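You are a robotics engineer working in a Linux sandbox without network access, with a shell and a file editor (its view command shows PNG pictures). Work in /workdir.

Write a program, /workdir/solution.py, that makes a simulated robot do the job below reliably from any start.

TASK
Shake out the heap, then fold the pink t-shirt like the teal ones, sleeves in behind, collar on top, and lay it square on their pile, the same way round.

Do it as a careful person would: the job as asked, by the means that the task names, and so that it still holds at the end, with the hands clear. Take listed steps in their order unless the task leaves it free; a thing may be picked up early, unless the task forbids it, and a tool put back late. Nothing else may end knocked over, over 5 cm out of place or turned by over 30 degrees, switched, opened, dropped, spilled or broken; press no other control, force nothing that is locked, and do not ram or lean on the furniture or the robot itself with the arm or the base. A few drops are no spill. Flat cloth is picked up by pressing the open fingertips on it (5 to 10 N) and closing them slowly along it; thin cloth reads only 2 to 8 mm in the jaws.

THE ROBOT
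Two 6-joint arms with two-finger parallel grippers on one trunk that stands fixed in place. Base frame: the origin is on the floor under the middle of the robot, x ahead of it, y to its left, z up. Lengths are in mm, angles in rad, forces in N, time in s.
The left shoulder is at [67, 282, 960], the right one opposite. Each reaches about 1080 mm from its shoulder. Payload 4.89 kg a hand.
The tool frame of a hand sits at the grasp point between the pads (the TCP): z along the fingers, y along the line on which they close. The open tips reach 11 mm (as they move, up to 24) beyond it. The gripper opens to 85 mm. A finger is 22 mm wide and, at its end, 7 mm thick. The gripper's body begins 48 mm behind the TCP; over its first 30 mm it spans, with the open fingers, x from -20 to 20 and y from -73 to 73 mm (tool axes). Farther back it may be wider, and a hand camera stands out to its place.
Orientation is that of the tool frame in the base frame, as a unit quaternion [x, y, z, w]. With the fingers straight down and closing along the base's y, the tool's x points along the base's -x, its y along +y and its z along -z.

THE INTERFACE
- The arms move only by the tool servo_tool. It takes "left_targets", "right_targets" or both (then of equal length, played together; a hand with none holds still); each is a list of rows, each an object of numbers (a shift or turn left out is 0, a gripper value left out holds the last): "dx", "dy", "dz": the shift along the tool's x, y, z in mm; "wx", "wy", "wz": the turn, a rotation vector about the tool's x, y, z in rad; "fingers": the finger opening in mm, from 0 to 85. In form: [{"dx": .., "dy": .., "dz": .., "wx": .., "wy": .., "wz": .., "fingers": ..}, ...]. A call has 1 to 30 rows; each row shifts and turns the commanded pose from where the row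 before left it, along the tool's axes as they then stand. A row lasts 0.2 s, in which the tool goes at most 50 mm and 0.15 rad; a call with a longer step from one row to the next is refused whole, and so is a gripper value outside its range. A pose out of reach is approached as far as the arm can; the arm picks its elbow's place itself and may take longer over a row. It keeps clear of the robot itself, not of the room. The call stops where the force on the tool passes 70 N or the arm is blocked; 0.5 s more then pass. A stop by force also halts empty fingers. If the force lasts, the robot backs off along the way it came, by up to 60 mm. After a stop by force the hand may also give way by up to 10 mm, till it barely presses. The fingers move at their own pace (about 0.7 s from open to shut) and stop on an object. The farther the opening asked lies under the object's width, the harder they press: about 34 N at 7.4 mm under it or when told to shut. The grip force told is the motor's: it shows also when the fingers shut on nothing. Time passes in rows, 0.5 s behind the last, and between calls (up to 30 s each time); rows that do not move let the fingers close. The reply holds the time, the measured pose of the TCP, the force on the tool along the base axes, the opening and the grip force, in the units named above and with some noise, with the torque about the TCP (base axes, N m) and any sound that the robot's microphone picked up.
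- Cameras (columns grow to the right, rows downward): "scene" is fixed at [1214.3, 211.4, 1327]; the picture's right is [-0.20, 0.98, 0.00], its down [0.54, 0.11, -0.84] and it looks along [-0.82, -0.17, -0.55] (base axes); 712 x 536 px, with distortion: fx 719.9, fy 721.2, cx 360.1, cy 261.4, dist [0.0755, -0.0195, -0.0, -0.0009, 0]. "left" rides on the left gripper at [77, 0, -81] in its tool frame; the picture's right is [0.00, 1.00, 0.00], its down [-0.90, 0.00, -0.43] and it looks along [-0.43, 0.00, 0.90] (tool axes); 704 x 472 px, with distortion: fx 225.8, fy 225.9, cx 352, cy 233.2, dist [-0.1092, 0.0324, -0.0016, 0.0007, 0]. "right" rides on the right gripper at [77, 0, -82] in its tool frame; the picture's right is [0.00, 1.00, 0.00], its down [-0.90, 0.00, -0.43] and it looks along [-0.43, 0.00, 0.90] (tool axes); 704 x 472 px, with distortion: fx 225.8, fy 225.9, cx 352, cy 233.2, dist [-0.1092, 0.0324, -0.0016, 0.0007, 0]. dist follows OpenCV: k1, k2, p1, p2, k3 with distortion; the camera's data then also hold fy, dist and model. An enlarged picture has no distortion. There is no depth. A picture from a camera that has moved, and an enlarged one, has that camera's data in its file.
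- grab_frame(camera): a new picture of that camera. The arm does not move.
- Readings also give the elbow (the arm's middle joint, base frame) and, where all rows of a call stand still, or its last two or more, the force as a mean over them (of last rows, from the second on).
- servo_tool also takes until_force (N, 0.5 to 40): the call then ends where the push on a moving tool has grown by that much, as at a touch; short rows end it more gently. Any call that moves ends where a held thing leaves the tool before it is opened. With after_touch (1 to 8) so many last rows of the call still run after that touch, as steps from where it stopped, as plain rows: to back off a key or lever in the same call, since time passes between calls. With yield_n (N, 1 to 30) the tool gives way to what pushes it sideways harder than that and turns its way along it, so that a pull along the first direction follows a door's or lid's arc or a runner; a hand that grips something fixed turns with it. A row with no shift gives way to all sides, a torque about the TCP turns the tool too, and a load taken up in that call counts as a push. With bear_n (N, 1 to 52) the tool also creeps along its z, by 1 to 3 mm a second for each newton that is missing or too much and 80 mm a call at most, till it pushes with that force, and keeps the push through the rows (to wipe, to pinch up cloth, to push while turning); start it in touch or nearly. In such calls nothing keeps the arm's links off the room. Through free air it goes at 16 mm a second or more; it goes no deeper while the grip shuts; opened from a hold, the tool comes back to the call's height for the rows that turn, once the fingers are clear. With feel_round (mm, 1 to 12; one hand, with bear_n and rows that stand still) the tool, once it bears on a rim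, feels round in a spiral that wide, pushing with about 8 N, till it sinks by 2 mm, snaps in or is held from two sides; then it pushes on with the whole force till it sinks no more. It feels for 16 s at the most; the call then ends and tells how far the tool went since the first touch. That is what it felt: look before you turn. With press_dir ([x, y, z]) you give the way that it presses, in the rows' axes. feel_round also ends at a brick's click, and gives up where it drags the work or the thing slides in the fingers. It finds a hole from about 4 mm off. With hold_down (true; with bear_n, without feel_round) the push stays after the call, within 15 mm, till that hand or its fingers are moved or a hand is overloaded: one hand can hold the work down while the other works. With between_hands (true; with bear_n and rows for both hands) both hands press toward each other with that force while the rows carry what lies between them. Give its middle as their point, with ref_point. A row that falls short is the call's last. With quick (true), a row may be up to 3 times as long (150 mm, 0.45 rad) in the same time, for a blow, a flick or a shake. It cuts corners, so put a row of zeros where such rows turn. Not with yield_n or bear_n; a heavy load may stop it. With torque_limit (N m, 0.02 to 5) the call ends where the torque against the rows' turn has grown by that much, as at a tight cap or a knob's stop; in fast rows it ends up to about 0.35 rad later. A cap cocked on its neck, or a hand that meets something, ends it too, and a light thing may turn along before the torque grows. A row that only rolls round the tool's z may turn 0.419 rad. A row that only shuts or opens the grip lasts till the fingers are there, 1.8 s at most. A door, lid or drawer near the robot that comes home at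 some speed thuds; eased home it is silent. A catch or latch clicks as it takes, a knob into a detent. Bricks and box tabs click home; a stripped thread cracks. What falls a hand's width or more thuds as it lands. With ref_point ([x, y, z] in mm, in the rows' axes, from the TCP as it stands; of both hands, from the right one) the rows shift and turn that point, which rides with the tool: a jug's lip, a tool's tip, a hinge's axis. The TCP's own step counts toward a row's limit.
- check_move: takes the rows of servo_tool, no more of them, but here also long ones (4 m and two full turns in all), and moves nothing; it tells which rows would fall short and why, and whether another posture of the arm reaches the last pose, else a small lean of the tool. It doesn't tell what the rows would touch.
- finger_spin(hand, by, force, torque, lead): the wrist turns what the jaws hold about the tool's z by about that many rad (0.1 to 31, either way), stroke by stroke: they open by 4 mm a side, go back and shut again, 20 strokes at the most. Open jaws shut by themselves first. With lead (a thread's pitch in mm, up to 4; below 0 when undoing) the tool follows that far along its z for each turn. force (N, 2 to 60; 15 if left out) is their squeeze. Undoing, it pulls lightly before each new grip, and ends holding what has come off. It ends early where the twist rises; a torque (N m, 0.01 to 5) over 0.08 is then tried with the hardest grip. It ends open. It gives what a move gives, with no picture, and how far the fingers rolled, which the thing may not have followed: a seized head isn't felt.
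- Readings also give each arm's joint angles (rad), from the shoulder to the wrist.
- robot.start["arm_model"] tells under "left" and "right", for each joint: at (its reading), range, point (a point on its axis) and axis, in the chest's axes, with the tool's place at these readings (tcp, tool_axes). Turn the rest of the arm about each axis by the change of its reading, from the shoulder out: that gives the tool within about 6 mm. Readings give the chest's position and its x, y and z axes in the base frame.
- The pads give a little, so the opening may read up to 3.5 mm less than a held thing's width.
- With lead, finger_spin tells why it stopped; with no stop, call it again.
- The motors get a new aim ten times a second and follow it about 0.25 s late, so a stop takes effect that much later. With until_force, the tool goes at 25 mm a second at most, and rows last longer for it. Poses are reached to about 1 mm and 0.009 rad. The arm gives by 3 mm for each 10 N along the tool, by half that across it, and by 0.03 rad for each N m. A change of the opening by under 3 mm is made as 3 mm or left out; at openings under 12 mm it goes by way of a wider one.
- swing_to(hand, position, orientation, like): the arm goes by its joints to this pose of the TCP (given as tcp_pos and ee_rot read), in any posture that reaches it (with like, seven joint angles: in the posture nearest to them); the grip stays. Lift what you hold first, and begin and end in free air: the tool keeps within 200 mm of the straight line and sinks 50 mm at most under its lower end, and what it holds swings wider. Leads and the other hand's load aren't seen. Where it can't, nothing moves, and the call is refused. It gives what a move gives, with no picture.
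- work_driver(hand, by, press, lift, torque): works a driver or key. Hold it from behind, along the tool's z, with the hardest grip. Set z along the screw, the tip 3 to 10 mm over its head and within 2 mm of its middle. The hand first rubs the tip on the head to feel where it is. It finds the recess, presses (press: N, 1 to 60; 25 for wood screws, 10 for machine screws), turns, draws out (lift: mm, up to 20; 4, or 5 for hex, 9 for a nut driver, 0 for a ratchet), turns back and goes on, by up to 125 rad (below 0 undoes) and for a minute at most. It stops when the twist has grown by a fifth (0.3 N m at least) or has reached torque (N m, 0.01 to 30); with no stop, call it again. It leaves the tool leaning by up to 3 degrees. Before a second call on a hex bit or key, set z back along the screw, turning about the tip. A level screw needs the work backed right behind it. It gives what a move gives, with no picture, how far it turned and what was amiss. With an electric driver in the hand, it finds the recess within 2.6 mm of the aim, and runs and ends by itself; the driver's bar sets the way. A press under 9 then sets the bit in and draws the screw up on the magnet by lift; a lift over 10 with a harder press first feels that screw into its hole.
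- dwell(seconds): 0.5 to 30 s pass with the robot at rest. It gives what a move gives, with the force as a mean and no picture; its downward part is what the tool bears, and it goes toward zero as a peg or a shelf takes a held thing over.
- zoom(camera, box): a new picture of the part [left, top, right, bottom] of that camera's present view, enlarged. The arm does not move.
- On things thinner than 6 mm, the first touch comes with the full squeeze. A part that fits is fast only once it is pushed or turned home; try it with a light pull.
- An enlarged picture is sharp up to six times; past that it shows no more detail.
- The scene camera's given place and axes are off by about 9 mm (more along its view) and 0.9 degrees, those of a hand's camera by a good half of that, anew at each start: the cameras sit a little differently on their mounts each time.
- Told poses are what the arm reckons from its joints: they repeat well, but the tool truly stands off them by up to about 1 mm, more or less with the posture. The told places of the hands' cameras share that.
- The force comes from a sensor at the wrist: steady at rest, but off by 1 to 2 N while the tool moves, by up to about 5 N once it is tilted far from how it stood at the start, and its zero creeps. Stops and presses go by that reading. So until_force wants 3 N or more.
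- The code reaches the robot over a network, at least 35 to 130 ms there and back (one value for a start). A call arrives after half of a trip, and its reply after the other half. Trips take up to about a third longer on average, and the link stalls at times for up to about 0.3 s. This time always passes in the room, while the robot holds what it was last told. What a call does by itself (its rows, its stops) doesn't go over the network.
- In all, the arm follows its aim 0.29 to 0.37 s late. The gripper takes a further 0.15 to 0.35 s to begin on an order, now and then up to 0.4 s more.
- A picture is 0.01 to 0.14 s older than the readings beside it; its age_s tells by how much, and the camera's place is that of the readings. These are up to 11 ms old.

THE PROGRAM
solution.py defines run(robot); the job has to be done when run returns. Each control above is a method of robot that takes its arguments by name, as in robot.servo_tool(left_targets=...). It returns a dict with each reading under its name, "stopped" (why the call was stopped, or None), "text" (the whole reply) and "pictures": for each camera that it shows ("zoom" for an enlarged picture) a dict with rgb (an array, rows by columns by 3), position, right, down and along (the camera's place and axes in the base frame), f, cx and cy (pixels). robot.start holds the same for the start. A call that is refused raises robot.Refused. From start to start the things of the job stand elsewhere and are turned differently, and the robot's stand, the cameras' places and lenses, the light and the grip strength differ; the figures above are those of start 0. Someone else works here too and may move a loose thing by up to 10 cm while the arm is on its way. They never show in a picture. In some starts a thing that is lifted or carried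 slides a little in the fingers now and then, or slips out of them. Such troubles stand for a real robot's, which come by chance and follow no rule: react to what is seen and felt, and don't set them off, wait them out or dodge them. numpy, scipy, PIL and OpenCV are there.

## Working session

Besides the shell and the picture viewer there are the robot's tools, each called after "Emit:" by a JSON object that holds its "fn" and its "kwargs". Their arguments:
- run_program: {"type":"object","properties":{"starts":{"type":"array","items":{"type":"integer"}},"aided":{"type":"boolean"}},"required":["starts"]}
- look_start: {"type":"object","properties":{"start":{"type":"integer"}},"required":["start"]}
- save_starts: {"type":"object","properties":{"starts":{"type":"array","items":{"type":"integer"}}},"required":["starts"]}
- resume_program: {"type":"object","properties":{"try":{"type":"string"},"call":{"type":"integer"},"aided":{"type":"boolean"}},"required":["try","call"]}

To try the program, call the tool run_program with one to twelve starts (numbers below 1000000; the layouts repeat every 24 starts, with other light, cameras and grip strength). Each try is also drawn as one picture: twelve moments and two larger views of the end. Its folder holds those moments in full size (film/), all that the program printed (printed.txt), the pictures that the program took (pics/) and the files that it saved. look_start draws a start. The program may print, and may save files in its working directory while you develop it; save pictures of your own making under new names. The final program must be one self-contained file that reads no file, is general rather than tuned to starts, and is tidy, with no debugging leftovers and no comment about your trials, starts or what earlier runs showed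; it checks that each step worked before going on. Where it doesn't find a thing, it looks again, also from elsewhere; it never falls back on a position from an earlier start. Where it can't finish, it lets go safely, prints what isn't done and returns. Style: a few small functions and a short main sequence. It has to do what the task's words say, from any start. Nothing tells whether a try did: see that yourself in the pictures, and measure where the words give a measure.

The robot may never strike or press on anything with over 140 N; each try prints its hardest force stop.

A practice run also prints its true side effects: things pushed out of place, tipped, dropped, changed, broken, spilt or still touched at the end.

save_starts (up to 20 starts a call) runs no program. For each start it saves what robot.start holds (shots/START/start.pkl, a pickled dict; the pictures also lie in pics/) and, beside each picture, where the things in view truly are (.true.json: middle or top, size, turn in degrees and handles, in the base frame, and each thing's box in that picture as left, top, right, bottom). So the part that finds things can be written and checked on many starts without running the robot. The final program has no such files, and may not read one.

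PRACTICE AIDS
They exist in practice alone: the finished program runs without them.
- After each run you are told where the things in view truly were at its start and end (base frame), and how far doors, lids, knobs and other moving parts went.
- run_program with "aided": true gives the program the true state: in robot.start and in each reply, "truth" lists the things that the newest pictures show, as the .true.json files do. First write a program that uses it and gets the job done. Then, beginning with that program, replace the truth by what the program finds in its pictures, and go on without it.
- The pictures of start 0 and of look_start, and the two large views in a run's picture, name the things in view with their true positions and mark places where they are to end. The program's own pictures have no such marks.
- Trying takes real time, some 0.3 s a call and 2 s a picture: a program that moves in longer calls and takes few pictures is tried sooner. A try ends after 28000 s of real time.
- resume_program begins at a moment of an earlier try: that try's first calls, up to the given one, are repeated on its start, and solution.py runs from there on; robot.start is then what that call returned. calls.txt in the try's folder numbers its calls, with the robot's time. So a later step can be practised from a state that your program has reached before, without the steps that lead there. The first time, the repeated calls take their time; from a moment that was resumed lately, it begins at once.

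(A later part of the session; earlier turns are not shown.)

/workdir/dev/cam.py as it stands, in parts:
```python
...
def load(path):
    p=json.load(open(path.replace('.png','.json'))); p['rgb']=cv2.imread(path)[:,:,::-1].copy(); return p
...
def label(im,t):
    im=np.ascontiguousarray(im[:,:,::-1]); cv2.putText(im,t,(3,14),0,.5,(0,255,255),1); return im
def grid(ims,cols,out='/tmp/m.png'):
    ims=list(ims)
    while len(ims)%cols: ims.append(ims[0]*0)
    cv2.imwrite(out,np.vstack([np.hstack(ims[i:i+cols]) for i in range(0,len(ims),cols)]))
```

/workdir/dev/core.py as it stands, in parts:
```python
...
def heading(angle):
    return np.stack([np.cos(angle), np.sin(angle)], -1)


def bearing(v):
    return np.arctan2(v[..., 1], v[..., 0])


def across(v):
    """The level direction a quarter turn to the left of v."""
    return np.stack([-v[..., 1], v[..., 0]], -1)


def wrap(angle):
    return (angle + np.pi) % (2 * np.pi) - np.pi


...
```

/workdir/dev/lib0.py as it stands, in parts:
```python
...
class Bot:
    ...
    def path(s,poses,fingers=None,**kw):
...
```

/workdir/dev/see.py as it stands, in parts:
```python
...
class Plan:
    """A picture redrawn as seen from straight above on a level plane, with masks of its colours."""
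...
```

```bash
cd /workdir && cat dev/see.py dev/dbg.py dev/ex.py dev/e4.py dev/cam.py dev/looks.py dev/mont.py
```

```text
# ---------------------------------------------------------------- seeing

def project(picture, points):
    """Pixel columns and rows of points in the base frame; -1 for those far out of view."""
    offset = np.asarray(points, np.float32) - np.float32(picture["position"])
    depth = np.maximum(offset @ np.float32(picture["along"]), 1e-3)
    x, y = (offset @ np.float32(picture[axis]) / depth for axis in ("right", "down"))
    k1, k2, p1, p2, k3 = (float(k) for k in picture.get("dist", np.zeros(5)))
    r2 = np.minimum(x * x + y * y, 9)
    gain = 1 + r2 * (k1 + r2 * (k2 + r2 * k3))
    column = picture["cx"] + picture["f"] * (x * gain + 2 * p1 * x * y + p2 * (r2 + 2 * x * x))
    row = picture["cy"] + picture.get("fy", picture["f"]) * (y * gain + 2 * p2 * x * y + p1 * (r2 + 2 * y * y))
    return np.where(r2 < 6, column, -1).astype(np.float32), np.where(r2 < 6, row, -1).astype(np.float32)


class Plan:
    """A picture redrawn as seen from straight above on a level plane, with masks of its colours."""

    def __init__(self, picture, middle, height, half=330.0, cell=1.5):
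        self.origin, self.cell = np.asarray(middle[:2], float) - half, cell
        steps = np.arange(0, 2 * half, cell)
        self.places = np.stack(np.meshgrid(steps, steps), -1) + self.origin
        points = np.concatenate([self.places, np.full(self.places.shape[:2] + (1,), height)], -1)
        self.rgb = cv2.remap(np.ascontiguousarray(picture["rgb"]), *project(picture, points), cv2.INTER_LINEAR)
        smooth = cv2.GaussianBlur(self.rgb, (0, 0), 0.8).astype(np.float32)
        hue, saturation, value = cv2.split(cv2.cvtColor(smooth, cv2.COLOR_RGB2HSV))
        woody = (hue > 10) & (hue < 50) & (saturation > 0.15) & (value > 70)
        if woody.mean() > 0.005:            # the table top tells the light's colour and strength
            smooth *= np.float32([180, 142, 114]) / np.median(smooth[woody], axis=0)
        self.hue, self.saturation, self.value = cv2.split(cv2.cvtColor(smooth, cv2.COLOR_RGB2HSV))
        self.wood = self.coloured(10, 50, 0.18, 80)
        self.teal = self.coloured(165, 212, 0.3, 50)
        self.pink = self.coloured(290, 345, 0.3, 25)

    def coloured(self, low, high, saturation, value):
        return (self.hue > low) & (self.hue < high) & (self.saturation > saturation) & (self.value > value)

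    def blob(self, mask, grain=4.0):
        """The largest patch of a mask, without specks and holes."""
        disc = cv2.getStructuringElement(cv2.MORPH_ELLIPSE, (2 * int(grain / self.cell) + 1,) * 2)
        labels, count = ndimage.label(cv2.morphologyEx(mask.astype(np.uint8), cv2.MORPH_OPEN, disc))
        if not count:
            return mask & False
        return ndimage.binary_fill_holes(labels == 1 + np.argmax(np.bincount(labels.ravel())[1:]))

    def area(self, mask):
        return mask.sum() * self.cell ** 2

    def outline(self, mask):
        contours = cv2.findContours(mask.astype(np.uint8), cv2.RETR_EXTERNAL, cv2.CHAIN_APPROX_NONE)[0]
        return max(contours, key=len)[:, 0] * self.cell + self.origin

    def inside(self, polygon):
        corners = np.round((polygon - self.origin) / self.cell).astype(np.int32)
        return cv2.fillPoly(np.zeros(self.pink.shape, np.uint8), [corners], 1) > 0
import time as _t, os as _os, pickle as _pk
_log=open('log.txt','w')
def LOG(*a):
    print(*a,file=_log,flush=True)
class Spy:
    def __init__(s,robot): s._r=robot; s.start=robot.start; s.Refused=robot.Refused; s.n=0; s.truth=None; s.note(robot.start)
    def note(s,r):
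        for t in r.get('truth') or []:
            if 'pink' in t['name']:
                s.truth=t; LOG('     T',t['lies_open'],'top',t['top_z'],np.int32(t['own_corners']).tolist(),'neck',np.int32(t['neck']).tolist())
    def __getattr__(s,name):
        def f(**kw):
            t=_t.time(); r=getattr(s._r,name)(**kw); s.n+=1
            if name=='servo_tool':
                hs=[h for h in('left','right') if h+'_targets' in kw]
                LOG(s.n,'t',r['clock'],'dt%.0f'%(_t.time()-t),'rows',len(kw[hs[0]+'_targets']),*[f"{h[0]}:{r[h+'_tcp_pos']} F{r[h+'_ft_force']} w{r[h+'_gripper_width']} g{r[h+'_finger_force']}" for h in hs],(r['stopped'] or '')[:150],*[l[:200] for l in r['text'].split('\n') if l.split(':')[0] not in r and 'joints allow' not in l and not l.startswith('stopped')])
            else:
                LOG(s.n,name,kw)
                for c,p in r.get('pictures',{}).items():
                    q=dict(p); q['rgb']=cv2.imencode('.png',p['rgb'])[1]; q['truth']=r.get('truth'); _pk.dump(q,open(f'p{s.n:03d}_{c}.pkl','wb'))
            s.note(r)
            return r
        return f
def variant(n):
    return int(round(sum(np.abs(ROBOT.start['left_tcp_pos']))*10))%n
def start_no(): return int(_os.getcwd().split('start')[-1].split('_')[0])
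def P(xy,z,yaw,lean=(0,0)): return np.r_[xy[0],xy[1],z,yaw,lean[0],lean[1]]
def near(a,c): return (a-c+np.pi/2)%np.pi+c-np.pi/2
def tipext(w): return np.sqrt(57.15**2-(w/2-5.3)**2)-32.4
def Z(z): return np.array([0,0,z,0,0,0.])
CLOSE=0
def pinch(rig,poses,w=40,above=70,press=0.):
    rig.go({h:[p+Z(above)] for h,p in poses.items()},fingers=w,step=110,quick=True)
    rig.go({h:[p+Z(12),p-Z(TIP-tipext(w)+press)] for h,p in poses.items()},step=35)
    ws=[[0],[w/2,0],[0,0,0]][CLOSE]
    rig.play({h:[p-Z(press+(0 if CLOSE<2 else .6*(i%2))) for i,_ in enumerate(ws)] for h,p in poses.items()},fingers=ws)
def release(rig,hands,w=30):
    rig.play({h:[rig.pose[h]] for h in hands},fingers=w)
def shake(rig,d,amp=45,n=2):
    rig.play({h:[rig.pose[h]+np.r_[d*amp*k,0,0,0,0] for k in [1,-1]*n+[0,0]] for h in HANDS},quick=True)
def look(rig,c,hand='right',z=1090,tag=''):
    o=OTHER[hand]; s=1 if o=='left' else -1
    w={hand:[rig.pose[hand]+Z(60),P([c[0]+10,c[1]],z,0)]}
    park=P([520,-75+s*480],1000,0)
    if np.abs(rig.pose[o]-park).max()>20: w[o]=[rig.pose[o]+Z(60),park]
    rig.go(w,step=110,quick=True)
    LOG('LOOK',tag,ROBOT.n+1)
    return rig.picture(hand,[150,0,550,290])
def spread(rig,c,z,d0,dmax,lean=.25):
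    L=lambda d:{'left':[P([c[0],c[1]+d/2],z,np.pi/2,(0,-lean))],'right':[P([c[0],c[1]-d/2],z,-np.pi/2,(0,lean))]}
    rig.go(L(d0)); rig.go(L(dmax),step=10,until_force=3)
    d=rig.pose['left'][1]-rig.pose['right'][1]; LOG('span',d); return d
def lay(rig,way,d,cy,step,lean=.25,**kw):
    rig.go({'left':[P([x,cy+d/2],z,np.pi/2,(0,-lean)) for x,z in way],'right':[P([x,cy-d/2],z,-np.pi/2,(0,lean)) for x,z in way]},step=step,**kw)
def flatten(rig,robot,hv=0):
    T=robot.truth; C=np.array(T['own_corners'])[:,:2]; c=np.array(T['centre'][:2]); cy=-75
    ps={}
    for h,i in (('right',2),('left',3)):
        u=unit(c-C[i]); ps[h]=P(C[i]+u*22,740,near(bearing(u),np.pi/2*(1 if h=='left' else -1))); ps[h][4:]=heading(ps[h][3])*-.3
    rig.go({h:[ps[h]+Z(180)] for h in HANDS},fingers=45,step=110,quick=True)
    pinch(rig,ps,45)
    rig.go({h:[rig.pose[h]+Z(120)] for h in HANDS})
    d=spread(rig,[760,cy],1060,380,460)
    shake(rig,np.array([1.,0]),n=1)
    lay(rig,[(790,1030),(480,765)],d-8,cy,45)
    release(rig,HANDS)
    rig.go({h:[rig.pose[h]+Z(80)] for h in HANDS}); robot.grab_frame(camera='right')
    T=robot.truth; C=np.array(T['own_corners'])[:,:2]
    i,j=(0,1) if C[0][1]>C[1][1] else (1,0); e=unit(C[i]-C[j]); dd=across(e)*np.sign(across(e)@(np.array(T['centre'][:2])-C[i]))
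    yaw=bearing(e)
    if hv==0: ps={'left':P(C[i]-e*14+dd*3,740,yaw,-e*.25),'right':P(C[j]+e*14+dd*3,740,yaw-np.pi,e*.25)}
    else:
        a,b=unit(dd-e),unit(dd+e)
        ps={'left':P(C[i]+a*14,740,near(bearing(a)+np.pi/2,np.pi/2)),'right':P(C[j]+b*14,740,near(bearing(b)+np.pi/2,-np.pi/2))}
    pinch(rig,ps)
    rig.go({h:[rig.pose[h]+[-150,0,220,0,0,0]] for h in HANDS})
    d=spread(rig,[420,cy],1170,250,320)
    lay(rig,[(350,1150),(370,1105),(795,752)],d-4,cy,40)
    release(rig,HANDS); look(rig,[600,cy],tag='flat')
def frame(T):
    C=np.array(T['own_corners'])[:,:2]; n=np.array(T['neck'][:2]); m=(C[0]+C[1])/2
    s=unit(m-n); top=n-s*12
    return top,s,across(s),np.linalg.norm(m-top),C
def arc(rig,moves,zend=752,hmax=.42,step=35,over=0,tilt=0.):
    ways={}
    for h,b in moves.items():
        a=rig.pose[h]; L=np.linalg.norm(b-a[:2]); u=unit(b-a[:2]); ways[h]=[]
        for t,k in ((.12,.55),(.32,.92),(.5,1),(.7,.9),(.9+over,.55),(1,0)):
            ways[h].append(P(a[:2]+(b-a[:2])*t,(740+(zend-740)*t)+k*hmax*L,a[3],a[4:]+u*tilt*t))
    rig.go(ways,step=step)
def run(robot):
    global ROBOT,CLOSE
    ROBOT=robot=Spy(robot); rig=Rig(robot); k=(start_no()//24)%12
    CLOSE=k%3; sv=k%4; hv=k//6; fv=(k//4+k)%3
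    LOG('variant',f'side{sv} half{fv} close{CLOSE} hem{hv}')
    flatten(rig,robot,hv)
    top,s,e,L,C=frame(robot.truth); LOG('frame',top,s,L)
    Q=lambda y,d:top+e*y+s*d
    yawe=near(bearing(s),0)   # jaws close across the shirt
    yaws=near(bearing(e),np.pi/2)   # jaws close along the shirt
    def one(h,a,b,yaw,**kw):
        pinch(rig,{h:P(a,740,yaw)}); arc(rig,{h:b},**kw); release(rig,[h])
    for g,h in ((-1,'right'),(1,'left')):
        T=robot.truth; C=np.array(T['own_corners'])[:,:2]
        hem=max(C[:2],key=lambda c:g*(c@e)); tipp=max(C[2:],key=lambda c:g*(c@e))
        mirror=lambda p:p-e*(2*((p-top)@e-g*88)-g*0)
        hp=hem-s*16-e*g*4; cuff=tipp-e*g*28+s*26; mid=Q(g*146,215)
        if sv==0:
            hs,hh=OTHER[h],h
            pinch(rig,{hs:P(cuff,740,yawe,s*.35),hh:P(hp,740,yawe,s*0)})
            arc(rig,{hs:mirror(cuff),hh:mirror(hp)}); release(rig,HANDS); look(rig,[600,-75],h,tag='both')
        else:
            for name in (('cuff','hem'),('hem','cuff'),('mid','cuff'))[sv-1]:
                p={'cuff':cuff,'hem':hp,'mid':mid}[name]
                if name!=(('cuff','hem'),('hem','cuff'),('mid','cuff'))[sv-1][0]:
                    C=np.array(robot.truth['own_corners'])[:,:2]
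                    if name=='hem': a=min(C[:2],key=lambda c:np.linalg.norm(c-hem))-s*16-e*g*4
                    else: a=min(C[2:],key=lambda c:np.linalg.norm(c-tipp))-e*g*28+s*26
                    if np.linalg.norm(a-p)>70: LOG('skip',name); continue
                else: a=p
                if g==1 and name==(('cuff','hem'),('hem','cuff'),('mid','cuff'))[sv-1][0]:
                    rig.go({'right':[P([520,-555],1000,0)]},step=110,quick=True)
                one(h,a,mirror(p),yawe); look(rig,[600,-75],h,tag=name)
    T=robot.truth; C=np.array(T['own_corners'])[:,:2]
    L=((C[0]+C[1])/2-top)@s
    if fv==0:
        one('left',Q(0,L-4),Q(0,12),yaws,zend=765,step=40)
    elif fv==1:
        one('left',Q(0,18),Q(0,L-14),yaws,zend=765,step=40)
    else:
        pinch(rig,{'left':P(Q(55,L-4),740,yaws,-e*.4),'right':P(Q(-55,L-4),740,yaws-np.pi,e*.4)})
        arc(rig,{'left':Q(55,12),'right':Q(-55,12)},zend=765,step=40); release(rig,HANDS)
    look(rig,[600,-75],'left',tag='half')
    # transfer
    teal=[t for t in robot.start['truth'] if 'teal' in t['name']][0]; pc=np.array(teal['centre'][:2]); pd=heading(np.radians(teal['yaw']-90))
    if fv==1: a=Q(0,L/2+3); yaw0=near(bearing(e),np.pi/2)
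    else: a=Q(0,L/2-3); yaw0=near(bearing(e),np.pi/2)
    # pd points from the pile's collar to its fold; the side that faces up at the end must be the front
    want=bearing(pd)-bearing(-s if fv==1 else -s)
    turn=wrap(want)
    if abs(yaw0+turn)>2.6: yaw0-=np.pi
    pinch(rig,{'left':P(a,742,yaw0)},w=60)
    n0=(s if fv==1 else -s)
    rig.go({'left':[P(a+n0*60,860,yaw0),P(a+n0*110,1030,yaw0),P(pc-pd*115,1030,yaw0+turn)]},step=40)
    robot.grab_frame(camera='scene'); robot.grab_frame(camera='right')
    rig.go({'left':[P(pc-pd*105,975,yaw0+turn),P(pc+pd*10,890,yaw0+turn),P(pc+pd*92,805,yaw0+turn)]},step=30)
    release(rig,['left'],40); look(rig,pc,'left',tag='placed'); robot.grab_frame(camera='scene')
import numpy as np, cv2, json, pickle
def project(p, P):
    P=np.asarray(P,float); d=P-np.asarray(p['position'])
    z=d@np.asarray(p['along']); x=d@np.asarray(p['right'])/z; y=d@np.asarray(p['down'])/z
    k1,k2,p1,p2,k3=p.get('dist',np.zeros(5)) if p.get('dist') is not None else np.zeros(5)
    r2=x*x+y*y; s=1+k1*r2+k2*r2*r2+k3*r2**3
    xd=x*s+2*p1*x*y+p2*(r2+2*x*x); yd=y*s+p1*(r2+2*y*y)+2*p2*x*y
    u=p['f']*xd+p['cx']; v=p.get('fy',p['f'])*yd+p['cy']
    bad=(z<=1)|(r2>6)
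    return np.where(bad,-1,u),np.where(bad,-1,v)
def top(p,z,x0=100,x1=1400,y0=-500,y1=1100,res=2):
    # image up = +x, image left = +y
    xs=np.arange(x1,x0,-res); ys=np.arange(y1,y0,-res)
    X,Y=np.meshgrid(xs,ys,indexing='ij')
    u,v=project(p,np.stack([X,Y,np.full(X.shape,z)],-1))
    return cv2.remap(p['rgb'],u.astype('f4'),v.astype('f4'),cv2.INTER_LINEAR)
def load(path):
    p=json.load(open(path.replace('.png','.json'))); p['rgb']=cv2.imread(path)[:,:,::-1].copy(); return p
import glob,os
def pk(path):
    p=pickle.load(open(path,'rb')); p['rgb']=cv2.imdecode(p['rgb'],1); return p
def topc(p,c,half=280,res=1.,z=742):
    return top(p,z,c[0]-half,c[0]+half,c[1]-half,c[1]+half,res)
def label(im,t):
    im=np.ascontiguousarray(im[:,:,::-1]); cv2.putText(im,t,(3,14),0,.5,(0,255,255),1); return im
def grid(ims,cols,out='/tmp/m.png'):
    ims=list(ims)
    while len(ims)%cols: ims.append(ims[0]*0)
    cv2.imwrite(out,np.vstack([np.hstack(ims[i:i+cols]) for i in range(0,len(ims),cols)]))
import sys,re; sys.path.insert(0,'/workdir/dev')
from cam import *
def looks(d):
    out=[]
    for l in open(d+'/log.txt'):
        if l.startswith('LOOK'):
            t=l.split(); f=glob.glob(f'{d}/p{int(t[-1]):03d}_*.pkl')
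            if f: out.append((' '.join(t[1:-1]),pk(f[0])))
    return out
def var(d):
    v=[l for l in open(d+'/log.txt') if l.startswith('variant')]
    return v[0].strip()[8:] if v else ''
def runs(n): return sorted(glob.glob(f'/workdir/runs/{int(n):03d}_*'),key=lambda s:int(re.findall(r'start(\d+)',s)[0]))
if __name__=='__main__':
    n=sys.argv[1]; sel=[int(a) for a in sys.argv[2:]]; rows=[]
    for i,d in enumerate(runs(n)):
        if sel and i not in sel: continue
        r=[]
        for tag,p in looks(d):
            c=(p['position'][0]+65,p['position'][1])
            r.append(label(topc(p,c,250,1.8,z=800 if 'placed' in tag else 744),tag+(' '+d.split('start')[1]+' '+var(d) if not r else '')))
        rows.append(r)
    m=max(map(len,rows)); grid([im for r in rows for im in r+[rows[0][0]*0]*(m-len(r))],m)
import sys,cv2,numpy as np,os
def mont(files,cols=3,w=600,out='/tmp/m.png'):
    ims=[]
    for f in files:
        im=cv2.imread(f) if isinstance(f,str) else f
        h=int(w*0.72); s=min(w/im.shape[1],h/im.shape[0]); im=cv2.resize(im,None,fx=s,fy=s,interpolation=cv2.INTER_AREA if s<1 else cv2.INTER_CUBIC)
        c=np.zeros((h,w,3),'u1'); c[:im.shape[0],:im.shape[1]]=im[:h,:w]
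        if isinstance(f,str): cv2.putText(c,'/'.join(f.split('/')[-3:]).replace('pics/','')[-40:],(3,14),0,.5,(0,255,255),1)
        ims.append(c)
    while len(ims)%cols: ims.append(ims[0]*0)
    cv2.imwrite(out,np.vstack([np.hstack(ims[i:i+cols]) for i in range(0,len(ims),cols)]))
if __name__=='__main__': mont(sys.argv[3:],int(sys.argv[1]),int(sys.argv[2]))
```

```bash
cd /workdir && python3 dev/looks.py 7 0 2 4 8 && cat runs/007_start6/log.txt | cut -c1-260 | head -70; ls runs/007_start6 runs/007_start6/film; cat shots/6/pics/000_right.true.json | head -120
```

```text
     T 0.23 top 852.0 [[578, -55, 746], [554, -141, 742], [520, -225, 742], [691, -116, 741]] neck [626, -241, 755]
variant side0 half0 close0 hem0
1 t 2.1 dt2 rows 6 l:[677.1, -121.6, 942.4] F[1.3, 1.8, -0.3] w45.2 g0.2 r:[530.6, -214.4, 943.2] F[-0.2, 0.5, 0.0] w45.2 g0.0 
     T 0.23 top 852.0 [[578, -55, 746], [554, -141, 742], [520, -225, 742], [691, -116, 741]] neck [626, -241, 755]
2 t 3.3 dt1 rows 2 l:[676.5, -121.2, 834.3] F[1.3, 1.7, 0.7] w45.2 g0.1 r:[530.2, -213.8, 834.3] F[-0.8, 1.0, 0.5] w45.2 g0.0 
     T 0.23 top 852.0 [[578, -55, 746], [554, -141, 742], [520, -225, 742], [691, -116, 741]] neck [626, -241, 755]
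3 t 4.6 dt4 rows 3 l:[677.0, -121.0, 765.5] F[-0.4, 0.4, 9.4] w45.6 g1.5 r:[530.6, -214.5, 763.8] F[-0.8, 2.1, 8.2] w45.6 g0.8 
     T 0.23 top 852.0 [[578, -55, 746], [554, -141, 742], [521, -225, 741], [694, -117, 741]] neck [626, -241, 755]
4 t 6.5 dt22 rows 1 l:[677.7, -120.5, 767.7] F[0.2, 3.2, 9.2] w3.6 g40.9 r:[529.5, -214.6, 766.3] F[-2.1, 1.7, 10.6] w6.5 g6.8 
     T 0.21 top 851.0 [[578, -55, 746], [554, -141, 742], [518, -227, 743], [691, -117, 750]] neck [626, -241, 755]
5 t 7.9 dt23 rows 3 l:[677.3, -120.6, 883.4] F[0.9, 1.2, -0.6] w3.6 g40.8 r:[530.0, -214.7, 883.2] F[-0.5, 1.3, -1.1] w5.6 g6.2 
     T 0.23 top 895.0 [[578, -55, 745], [552, -142, 742], [519, -227, 861], [690, -117, 866]] neck [608, -239, 742]
6 t 10.8 dt54 rows 10 l:[760.2, 121.6, 1083.3] F[0.7, -0.2, -1.0] w3.6 g40.2 r:[759.6, -271.0, 1083.0] F[-0.9, 1.5, -0.9] w5.6 g4.7 
     T 0.16 top 1088.0 [[746, 31, 802], [752, -225, 823], [760, -289, 1062], [761, 137, 1067]] neck [762, -77, 979]
7 t 12.6 dt28 rows 5 l:[759.8, 139.4, 1083.1] F[0.1, -1.7, -0.7] w3.6 g40.6 r:[759.7, -289.1, 1083.5] F[0.0, 2.9, -1.0] w5.6 g5.5 stopped in row 4 (right hand): the force on the tool changed by as much as was asked; the commanded pose now lies on the row's lin
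     T 0.13 top 1086.0 [[747, 37, 815], [752, -217, 831], [760, -307, 1062], [760, 155, 1066]] neck [771, -76, 1000]
span 416.1928713857575
8 t 14.2 dt23 rows 4 l:[759.9, 139.5, 1082.9] F[-0.4, -1.6, -1.3] w3.6 g40.8 r:[759.8, -289.4, 1083.2] F[0.3, 3.9, -0.2] w5.6 g4.9 
     T 0.12 top 1086.0 [[749, 45, 814], [756, -221, 829], [760, -307, 1062], [760, 155, 1066]] neck [767, -76, 999]
9 t 17.1 dt35 rows 11 l:[480.5, 135.5, 788.6] F[1.6, -0.6, -0.1] w3.6 g40.7 r:[480.7, -287.7, 788.7] F[0.4, 2.9, 0.0] w5.6 g5.6 
     T 0.65 top 791.0 [[715, 50, 742], [702, -220, 753], [481, -306, 768], [481, 151, 772]] neck [539, -77, 746]
10 t 18.7 dt15 rows 1 l:[480.5, 135.3, 788.7] F[1.3, 0.6, -0.5] w29.6 g0.1 r:[480.7, -287.7, 788.8] F[0.7, 1.0, 0.3] w30.4 g0.1 
     T 0.71 top 778.0 [[706, 50, 742], [708, -223, 753], [485, -307, 759], [472, 125, 752]] neck [541, -90, 746]
11 t 19.8 dt9 rows 2 l:[480.8, 135.2, 868.6] F[0.8, 1.4, -1.0] w29.6 g0.0 r:[479.5, -287.6, 868.1] F[-0.5, 1.2, -0.2] w30.4 g0.0 
     T 0.71 top 764.0 [[706, 50, 742], [708, -223, 753], [484, -311, 751], [472, 125, 752]] neck [541, -90, 746]
12 grab_frame {'camera': 'right'}
     T 0.71 top 764.0 [[706, 50, 742], [708, -223, 753], [484, -311, 751], [472, 125, 752]] neck [541, -90, 746]
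13 t 21.5 dt2 rows 3 l:[703.6, 43.2, 833.6] F[-0.2, 0.4, -1.0] w40.8 g0.0 r:[705.5, -217.9, 833.1] F[-0.4, 1.3, -0.2] w40.5 g0.0 
     T 0.71 top 764.0 [[706, 50, 742], [708, -223, 753], [484, -311, 751], [472, 125, 752]] neck [541, -90, 746]
14 t 22.8 dt6 rows 3 l:[704.4, 43.0, 765.7] F[0.0, 0.7, 6.9] w40.8 g1.4 r:[705.8, -218.4, 765.9] F[0.0, 1.8, 8.8] w40.8 g1.2 
     T 0.71 top 764.0 [[707, 51, 742], [700, -221, 753], [484, -311, 751], [472, 125, 752]] neck [541, -90, 746]
15 t 24.4 dt14 rows 1 l:[704.4, 42.8, 767.1] F[-1.1, 0.9, 7.2] w2.0 g40.7 r:[705.8, -218.7, 767.7] F[-1.9, 1.1, 9.1] w2.0 g40.3 
     T 0.7 top 764.0 [[704, 51, 741], [707, -220, 751], [494, -309, 748], [480, 126, 751]] neck [555, -89, 746]
16 t 26.5 dt20 rows 6 l:[553.3, 42.5, 983.8] F[-0.2, 0.2, -0.9] w2.0 g40.5 r:[554.9, -217.3, 982.8] F[-0.1, 1.5, -1.4] w2.0 g40.8 
     T 0.34 top 974.0 [[553, 50, 958], [555, -219, 966], [484, -311, 753], [472, 121, 753]] neck [532, -91, 801]
17 t 28.5 dt15 rows 6 l:[420.1, 56.1, 1193.3] F[1.4, 0.6, -1.6] w2.0 g41.0 r:[419.5, -207.0, 1192.4] F[0.1, 0.9, -1.0] w2.0 g40.8 
     T 0.2 top 1184.0 [[420, 64, 1167], [420, -209, 1176], [420, -249, 867], [415, 63, 867]] neck [393, -86, 812]
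18 t 30.3 dt13 rows 4 l:[420.6, 74.7, 1193.0] F[-0.2, -2.2, -1.0] w2.0 g40.4 r:[419.2, -224.7, 1192.3] F[0.3, 3.5, -0.9] w2.0 g40.9 stopped in row 4 (right hand): the force on the tool changed by as much as was asked; the commanded pose now lies on the row's l
     T 0.15 top 1184.0 [[421, 83, 1167], [420, -227, 1176], [432, -255, 878], [455, 59, 871]] neck [431, -84, 820]
span 287.36777353137643
19 t 34.6 dt35 rows 18 l:[796.3, 72.8, 778.3] F[0.5, -1.7, -0.9] w2.0 g40.8 r:[795.9, -221.9, 777.3] F[-0.7, 3.3, -0.6] w2.0 g40.8 
     T 0.88 top 776.0 [[797, 81, 753], [796, -224, 761], [566, -246, 741], [555, 65, 741]] neck [443, -86, 742]
20 t 36.0 dt10 rows 1 l:[796.7, 73.8, 777.9] F[0.7, 0.6, -1.3] w29.9 g0.1 r:[796.0, -222.2, 777.1] F[-1.0, 1.5, -1.3] w29.9 g0.0 
     T 0.91 top 776.0 [[810, 66, 747], [809, -221, 756], [566, -246, 741], [557, 65, 741]] neck [444, -86, 742]
21 t 38.2 dt9 rows 6 l:[521.7, 405.4, 1027.8] F[-0.1, 1.0, -0.1] w29.9 g0.0 r:[610.9, -75.3, 1116.2] F[-0.4, -0.6, -0.7] w29.9 g0.0 
     T 0.91 top 776.0 [[810, 66, 747], [811, -223, 756], [566, -246, 741], [557, 65, 741]] neck [444, -86, 742]
LOOK flat 22
22 zoom {'camera': 'right', 'box': [150, 0, 550, 290]}
     T 0.91 top 776.0 [[810, 66, 747], [811, -223, 756], [566, -246, 741], [557, 65, 741]] neck [444, -86, 742]
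frame [432.00251183 -86.24551476] [0.99979068 0.02045956] 378.57673139466993
23 t 41.4 dt3 rows 7 l:[583.9, -215.5, 834.2] F[0.0, 0.3, -0.9] w40.0 g0.1 r:[796.6, -217.6, 835.6] F[-0.3, -0.5, -0.3] w40.0 g0.0 
     T 0.91 top 776.0 [[810, 66, 747], [811, -223, 756], [566, -246, 741], [557, 65, 741]] neck [444, -86, 742]
24 t 43.7 dt16 rows 3 l:[584.8, -216.0, 766.5] F[0.3, 0.0, 6.6] w40.5 g0.6 r:[796.3, -219.0, 764.5] F[-0.4, 1.1, 3.0] w40.5 g0.9 
     T 0.91 top 770.0 [[810, 66, 747], [812, -223, 755], [564, -244, 741], [557, 65, 741]] neck [444, -86, 742]
25 t 45.9 dt26 rows 1 l:[585.1, -216.1, 768.3] F[0.5, -0.9, 5.5] w3.6 g40.9 r:[796.0, -218.4, 766.2] F[-0.4, 2.1, 4.4] w2.7 g41.0 
     T 0.87 top 771.0 [[817, 44, 748], [813, -219, 755], [566, -238, 741], [568, 64, 741]] neck [449, -98, 742]
26 t 48.8 dt35 rows 6 l:[582.2, -123.5, 776.6] F[-0.3, -0.3, 0.5] w3.6 g40.6 r:[793.9, -113.9, 777.3] F[-0.5, -0.2, 0.4] w2.7 g40.7 
     T 0.67 top 789.0 [[817, 44, 748], [811, -115, 766], [572, -160, 753], [568, 64, 741]] neck [449, -98, 742]
27 t 50.3 dt19 rows 1 l:[582.2, -123.5, 776.6] F[-0.2, 0.0, -0.6] w29.6 g0.0 r:[793.9, -113.9, 777.3] F[-0.7, -0.1, 0.2] w29.9 g0.1 
     T 0.68 top 787.0 [[817, 44, 748], [813, -122, 763], [570, -167, 752], [568, 64, 741]] neck [449, -98, 742]
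28 t 52.5 dt16 rows 7 l:[521.8, 405.5, 1027.8] F[-0.8, 0.8, -0.6] w29.6 g0.0 r:[611.6, -74.9, 1114.7] F[0.0, 0.4, -0.2] w29.9 g0.1 
     T 0.68 top 788.0 [[817, 44, 748], [813, -119, 763], [570, -167, 753], [568, 64, 741]] neck [449, -98, 742]
LOOK both 29
29 zoom {'camera': 'right', 'box': [150, 0, 550, 290]}
     T 0.68 top 788.0 [[817, 44, 748], [813, -119, 763], [570, -167, 753], [568, 64, 741]] neck [449, -98, 742]
30 t 54.5 dt3 rows 5 l:[802.1, 39.4, 836.0] F[-0.1, 0.8, -0.7] w39.6 g0.1 r:[587.5, 36.2, 834.0] F[-1.3, -0.9, 0.1] w40.0 g0.0 
     T 0.68 top 788.0 [[817, 44, 748], [813, -119, 763], [570, -167, 753], [568, 64, 741]] neck [449, -98, 742]
31 t 55.9 dt7 rows 3 l:[802.8, 40.5, 765.3] F[0.1, 1.4, 0.4] w39.6 g0.0 r:[588.4, 37.5, 766.4] F[-1.7, -0.6, 10.8] w40.5 g2.3 
     T 0.68 top 788.0 [[817, 43, 750], [813, -119, 763], [570, -167, 753], [568, 63, 741]] neck [449, -97, 742]
32 t 58.5 dt28 rows 1 l:[802.2, 40.4, 767.0] F[0.5, 1.2, 0.5] w2.4 g40.3 r:[588.3, 37.7, 768.3] F[-1.5, 2.1, 10.5] w3.6 g9.0 
runs/007_start6:
calls.txt
film
film.png
log.txt
p012_right.pkl
p022_zoom.pkl
p029_zoom.pkl
p036_zoom.pkl
p043_zoom.pkl
p048_scene.pkl
p049_right.pkl
p053_zoom.pkl
p054_scene.pkl
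pics
printed.txt
solution.py

runs/007_start6/film:
00_0s.png
01_13s.png
02_19s.png
03_30s.png
04_41s.png
05_49s.png
06_60s.png
07_66s.png
08_78s.png
09_87s.png
10_93s.png
11_93s.png
{"time_s": 0.0, "things": [{"name": "pink t-shirt", "centre": [595.0, -149.0, 773.0], "corners": [[705.0, -108.0, 751.0], [549.0, -58.0, 752.0], [508.0, -225.0, 750.0], [626.0, -241.0, 755.0]], "top_z": 852.0, "own_corners": [[578.0, -55.0, 746.0], [554.0, -141.0, 742.0], [520.0, -225.0, 742.0], [691.0, -116.0, 741.0]], "lies_open": 0.23, "neck": [626.0, -241.0, 755.0], "box": [451, 235, 547, 328]}, {"name": "folded teal t-shirt", "centre": [551.0, 271.0, 779.0], "size": [180.0, 199.0, 20.0], "yaw": -178.0, "tilt": 0, "foot_top_z": [769.0, 790.0], "box": [663, 219, 771, 306]}, {"name": "folded teal t-shirt", "centre": [546.0, 264.0, 759.0], "size": [180.0, 199.0, 20.0], "yaw": 179.0, "tilt": 0, "foot_top_z": [749.0, 769.0], "box": [646, 209, 769, 295]}, {"name": "laundry board", "centre": [547.0, 264.0, 744.0], "size": [230.0, 260.0, 9.0], "yaw": -179.0, "tilt": 0, "foot_top_z": [740.0, 749.0], "box": [603, 190, 770, 304]}]}
```

View /tmp/m.png

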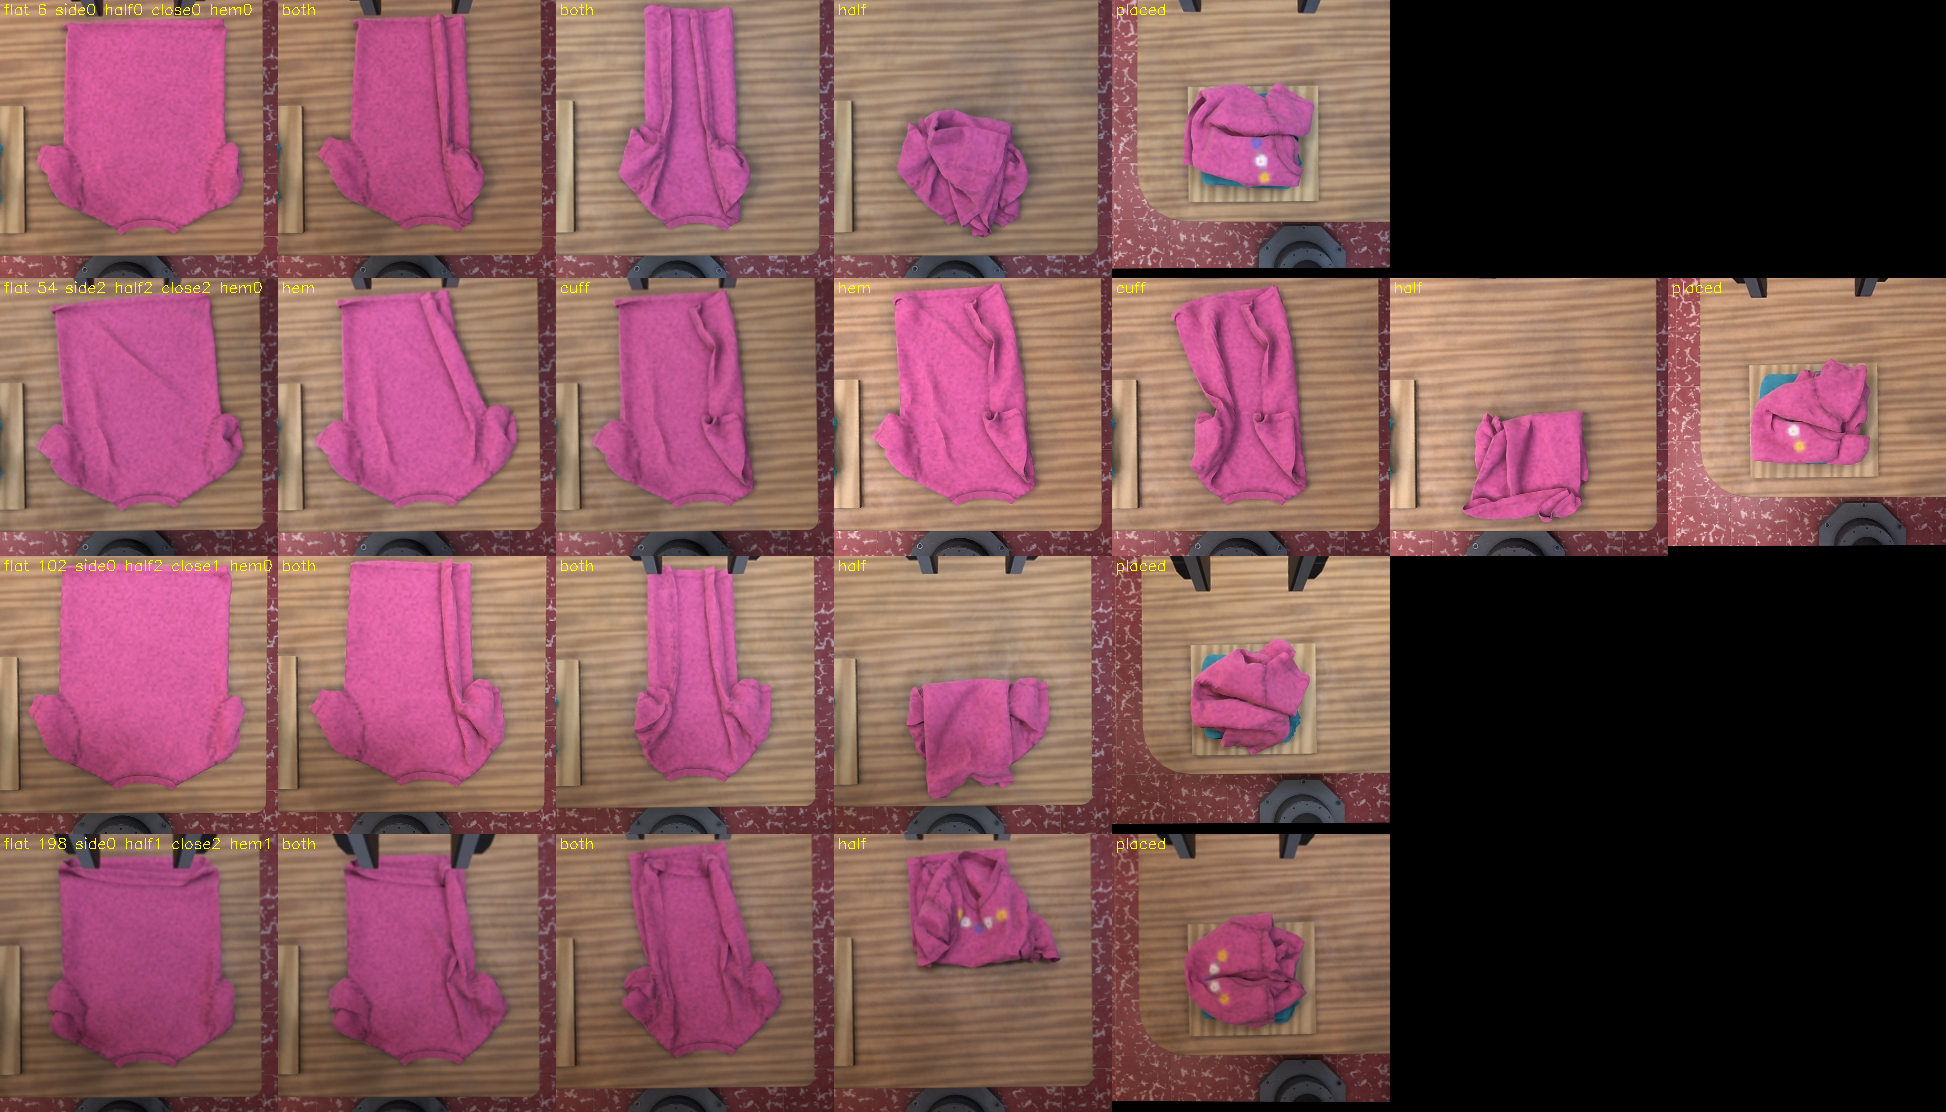

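```bash
cd /workdir && cat > dev/lay.py <<'EOF'
import sys,pickle,json,glob; sys.path.insert(0,'/workdir/dev')
exec(open('/workdir/dev/core.py').read()); exec(open('/workdir/dev/see.py').read())
from cam import grid,label
init={0:(730,-195,45),1:(635,-130,0),2:(540,-390,0),3:(600,250,45),4:(485,-170,0),5:(540,-110,0),6:(385,-308,0),7:(248,90,0),8:(600,170,45),9:(370,-470,0),10:(487,-150,0),11:(285,140,0),12:(480,-300,0),13:(540,-110,0),14:(535,-90,0),15:(485,-455,0),16:(385,-350,0),17:(290,-150,-45),18:(640,0,0),19:(445,-100,0),20:(280,-150,0),21:(480,-350,0),22:(490,50,0),23:(445,-400,0)}
out={}; ims=[]
for k in range(24):
    st=pickle.load(open(f'shots/{k}/start.pkl','rb'))
    T={}
    for f in glob.glob(f'shots/{k}/pics/*.true.json'):
        for t in json.load(open(f))['things']:
            n=t['name']
            if 'teal' in n and t['centre'][2]<770: continue
            T[n]=t
    x,y,r=init[k]; r=np.radians(r)
    mid=np.array([x,y])+heading(r)*200+across(heading(r))*350
    pl=[Plan(st['pictures'][c],mid,740,half=600,cell=3) for c in ('left','right','scene')]
    S=0
    for p,w in zip(pl,(1,1,.3)):
        floor=(((p.hue>335)|(p.hue<8))&(p.saturation>.25)&(p.value>15))
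        S=S+w*(p.wood*1.-floor*1.)
    P=pl[0].places
    def sc(q):
        v=(P-q[:2])@heading(q[2]); u=(P-q[:2])@across(heading(q[2]))
        m=np.clip(np.minimum(np.minimum(v,u),820-u)/8,-1,1)*(v<500)*(v>-90)*(u>-90)*(u<910)
        return -(m*S).sum()
    best=min((optimize.minimize(sc,[x,y,r+d],method='Nelder-Mead',options=dict(initial_simplex=np.array([x,y,r+d])+np.array([[0,0,0],[20,0,0],[0,20,0],[0,0,.05]]),xatol=.5,fatol=1)) for d in (0,)),key=lambda o:o.fun).x
    out[k]=dict(table=best,things=T,start={a:b for a,b in st.items() if a!='pictures'})
    im=np.zeros_like(pl[0].rgb)
    for p in pl[::-1]:
        m=(p.wood|p.teal|p.pink|(im.sum(-1)==0)); im[m]=p.rgb[m]
    im=np.ascontiguousarray(im)
    v,u=heading(best[2]),across(heading(best[2]))
    c=np.array([best[:2]+a*v+b*u for a,b in((800,0),(0,0),(0,820),(800,820))])
    cv2.polylines(im,[np.int32((c-pl[0].origin)/3)],False,(0,255,0),1)
    ims.append(label(cv2.resize(im.transpose(1,0,2)[::-1,::-1],(320,320)),str(k)))
    F=lambda p:np.int32([(np.array(p[:2])-best[:2])@u,(np.array(p[:2])-best[:2])@v]).tolist()
    t=T['folded teal t-shirt']; s=T['pink t-shirt']; C=np.array(s['own_corners'])
    print(k,np.int32(best[:2]),round(np.degrees(best[2])),'pile',F(t['centre']),round(np.degrees(wrap(np.radians(t['yaw']-180)-best[2]))),'tip2',F(C[2]),'tip3',F(C[3]),round(np.degrees(wrap(bearing(C[3]-C[2])-best[2]))),'R->tip2',int(np.hypot(C[2][0]-60,C[2][1]+420)),'L->tip2',int(np.hypot(C[2][0]-60,C[2][1]-420)),'R->pile',int(np.hypot(t['centre'][0]-60,t['centre'][1]+420)),'L->pile',int(np.hypot(t['centre'][0]-60,t['centre'][1]-420)))
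pickle.dump(out,open('dev/layouts.pkl','wb')); grid(ims,6)
EOF
python3 dev/lay.py
```

```text
0 [ 721 -198] 42 pile [545, 162] 0 tip2 [66, 76] tip3 [205, 223] 43 R->tip2 746 L->tip2 849 R->pile 842 L->pile 427
1 [568 -86] -7 pile [572, 164] 5 tip2 [91, 160] tip3 [246, 291] 50 R->tip2 790 L->tip2 806 R->pile 1152 L->pile 744
2 [ 517 -410] -1 pile [550, 168] -5 tip2 [105, 92] tip3 [217, 260] 34 R->tip2 563 L->tip2 912 R->pile 846 L->pile 697
3 [619 210] 45 pile [620, 173] 3 tip2 [108, 150] tip3 [265, 278] 51 R->tip2 1004 L->tip2 588 R->pile 1213 L->pile 424
4 [ 481 -159] -1 pile [618, 152] 5 tip2 [55, 103] tip3 [231, 203] 60 R->tip2 612 L->tip2 743 R->pile 1054 L->pile 588
5 [ 534 -114] 0 pile [593, 161] 3 tip2 [124, 121] tip3 [206, 307] 24 R->tip2 735 L->tip2 724 R->pile 1103 L->pile 643
6 [ 373 -295] -3 pile [575, 146] 5 tip2 [78, 142] tip3 [197, 307] 36 R->tip2 499 L->tip2 792 R->pile 847 L->pile 513
7 [239  86] -2 pile [575, 127] -2 tip2 [119, 84] tip3 [219, 260] 30 R->tip2 678 L->tip2 344 R->pile 1126 L->pile 405
8 [582 154] 43 pile [544, 156] 14 tip2 [76, 156] tip3 [152, 344] 22 R->tip2 940 L->tip2 593 R->pile 1113 L->pile 360
9 [ 383 -465] -1 pile [584, 151] 5 tip2 [71, 178] tip3 [195, 339] 38 R->tip2 503 L->tip2 958 R->pile 721 L->pile 569
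10 [ 487 -145] 0 pile [543, 147] 3 tip2 [118, 101] tip3 [186, 292] 20 R->tip2 659 L->tip2 692 R->pile 999 L->pile 575
11 [291 138] 0 pile [566, 158] 3 tip2 [98, 95] tip3 [225, 253] 39 R->tip2 733 L->tip2 374 R->pile 1190 L->pile 483
12 [ 486 -304] 0 pile [568, 159] -5 tip2 [121, 45] tip3 [174, 240] 15 R->tip2 527 L->tip2 765 R->pile 898 L->pile 602
13 [ 541 -138] 0 pile [611, 151] -8 tip2 [159, 116] tip3 [212, 312] 15 R->tip2 743 L->tip2 720 R->pile 1096 L->pile 639
14 [504 -88] -3 pile [532, 148] 4 tip2 [43, 102] tip3 [198, 231] 50 R->tip2 660 L->tip2 724 R->pile 1057 L->pile 624
15 [ 475 -463] -1 pile [572, 158] -7 tip2 [62, 222] tip3 [231, 335] 56 R->tip2 640 L->tip2 1044 R->pile 789 L->pile 667
16 [ 380 -360] 0 pile [600, 176] -10 tip2 [104, 139] tip3 [156, 335] 15 R->tip2 488 L->tip2 817 R->pile 826 L->pile 528
17 [234 -99] -45 pile [544, 163] 13 tip2 [41, 145] tip3 [153, 313] 34 R->tip2 394 L->tip2 667 R->pile 896 L->pile 721
18 [573   9] -6 pile [581, 178] 3 tip2 [47, 204] tip3 [199, 339] 48 R->tip2 854 L->tip2 817 R->pile 1242 L->pile 764
19 [ 438 -104] -1 pile [567, 154] -5 tip2 [92, 77] tip3 [219, 234] 39 R->tip2 612 L->tip2 630 R->pile 1035 L->pile 548
20 [ 489 -147] -2 pile [575, -48] 4 tip2 [98, -161] tip3 [169, 27] 21 R->tip2 462 L->tip2 537 R->pile 936 L->pile 396
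21 [ 469 -444] -1 pile [575, 159] 7 tip2 [69, 174] tip3 [141, 364] 21 R->tip2 587 L->tip2 990 R->pile 798 L->pile 650
22 [487  48] 0 pile [585, 170] -9 tip2 [76, 37] tip3 [167, 218] 27 R->tip2 716 L->tip2 550 R->pile 1211 L->pile 635
23 [ 431 -405] -1 pile [559, 167] 12 tip2 [89, 172] tip3 [190, 347] 30 R->tip2 554 L->tip2 918 R->pile 791 L->pile 610
```

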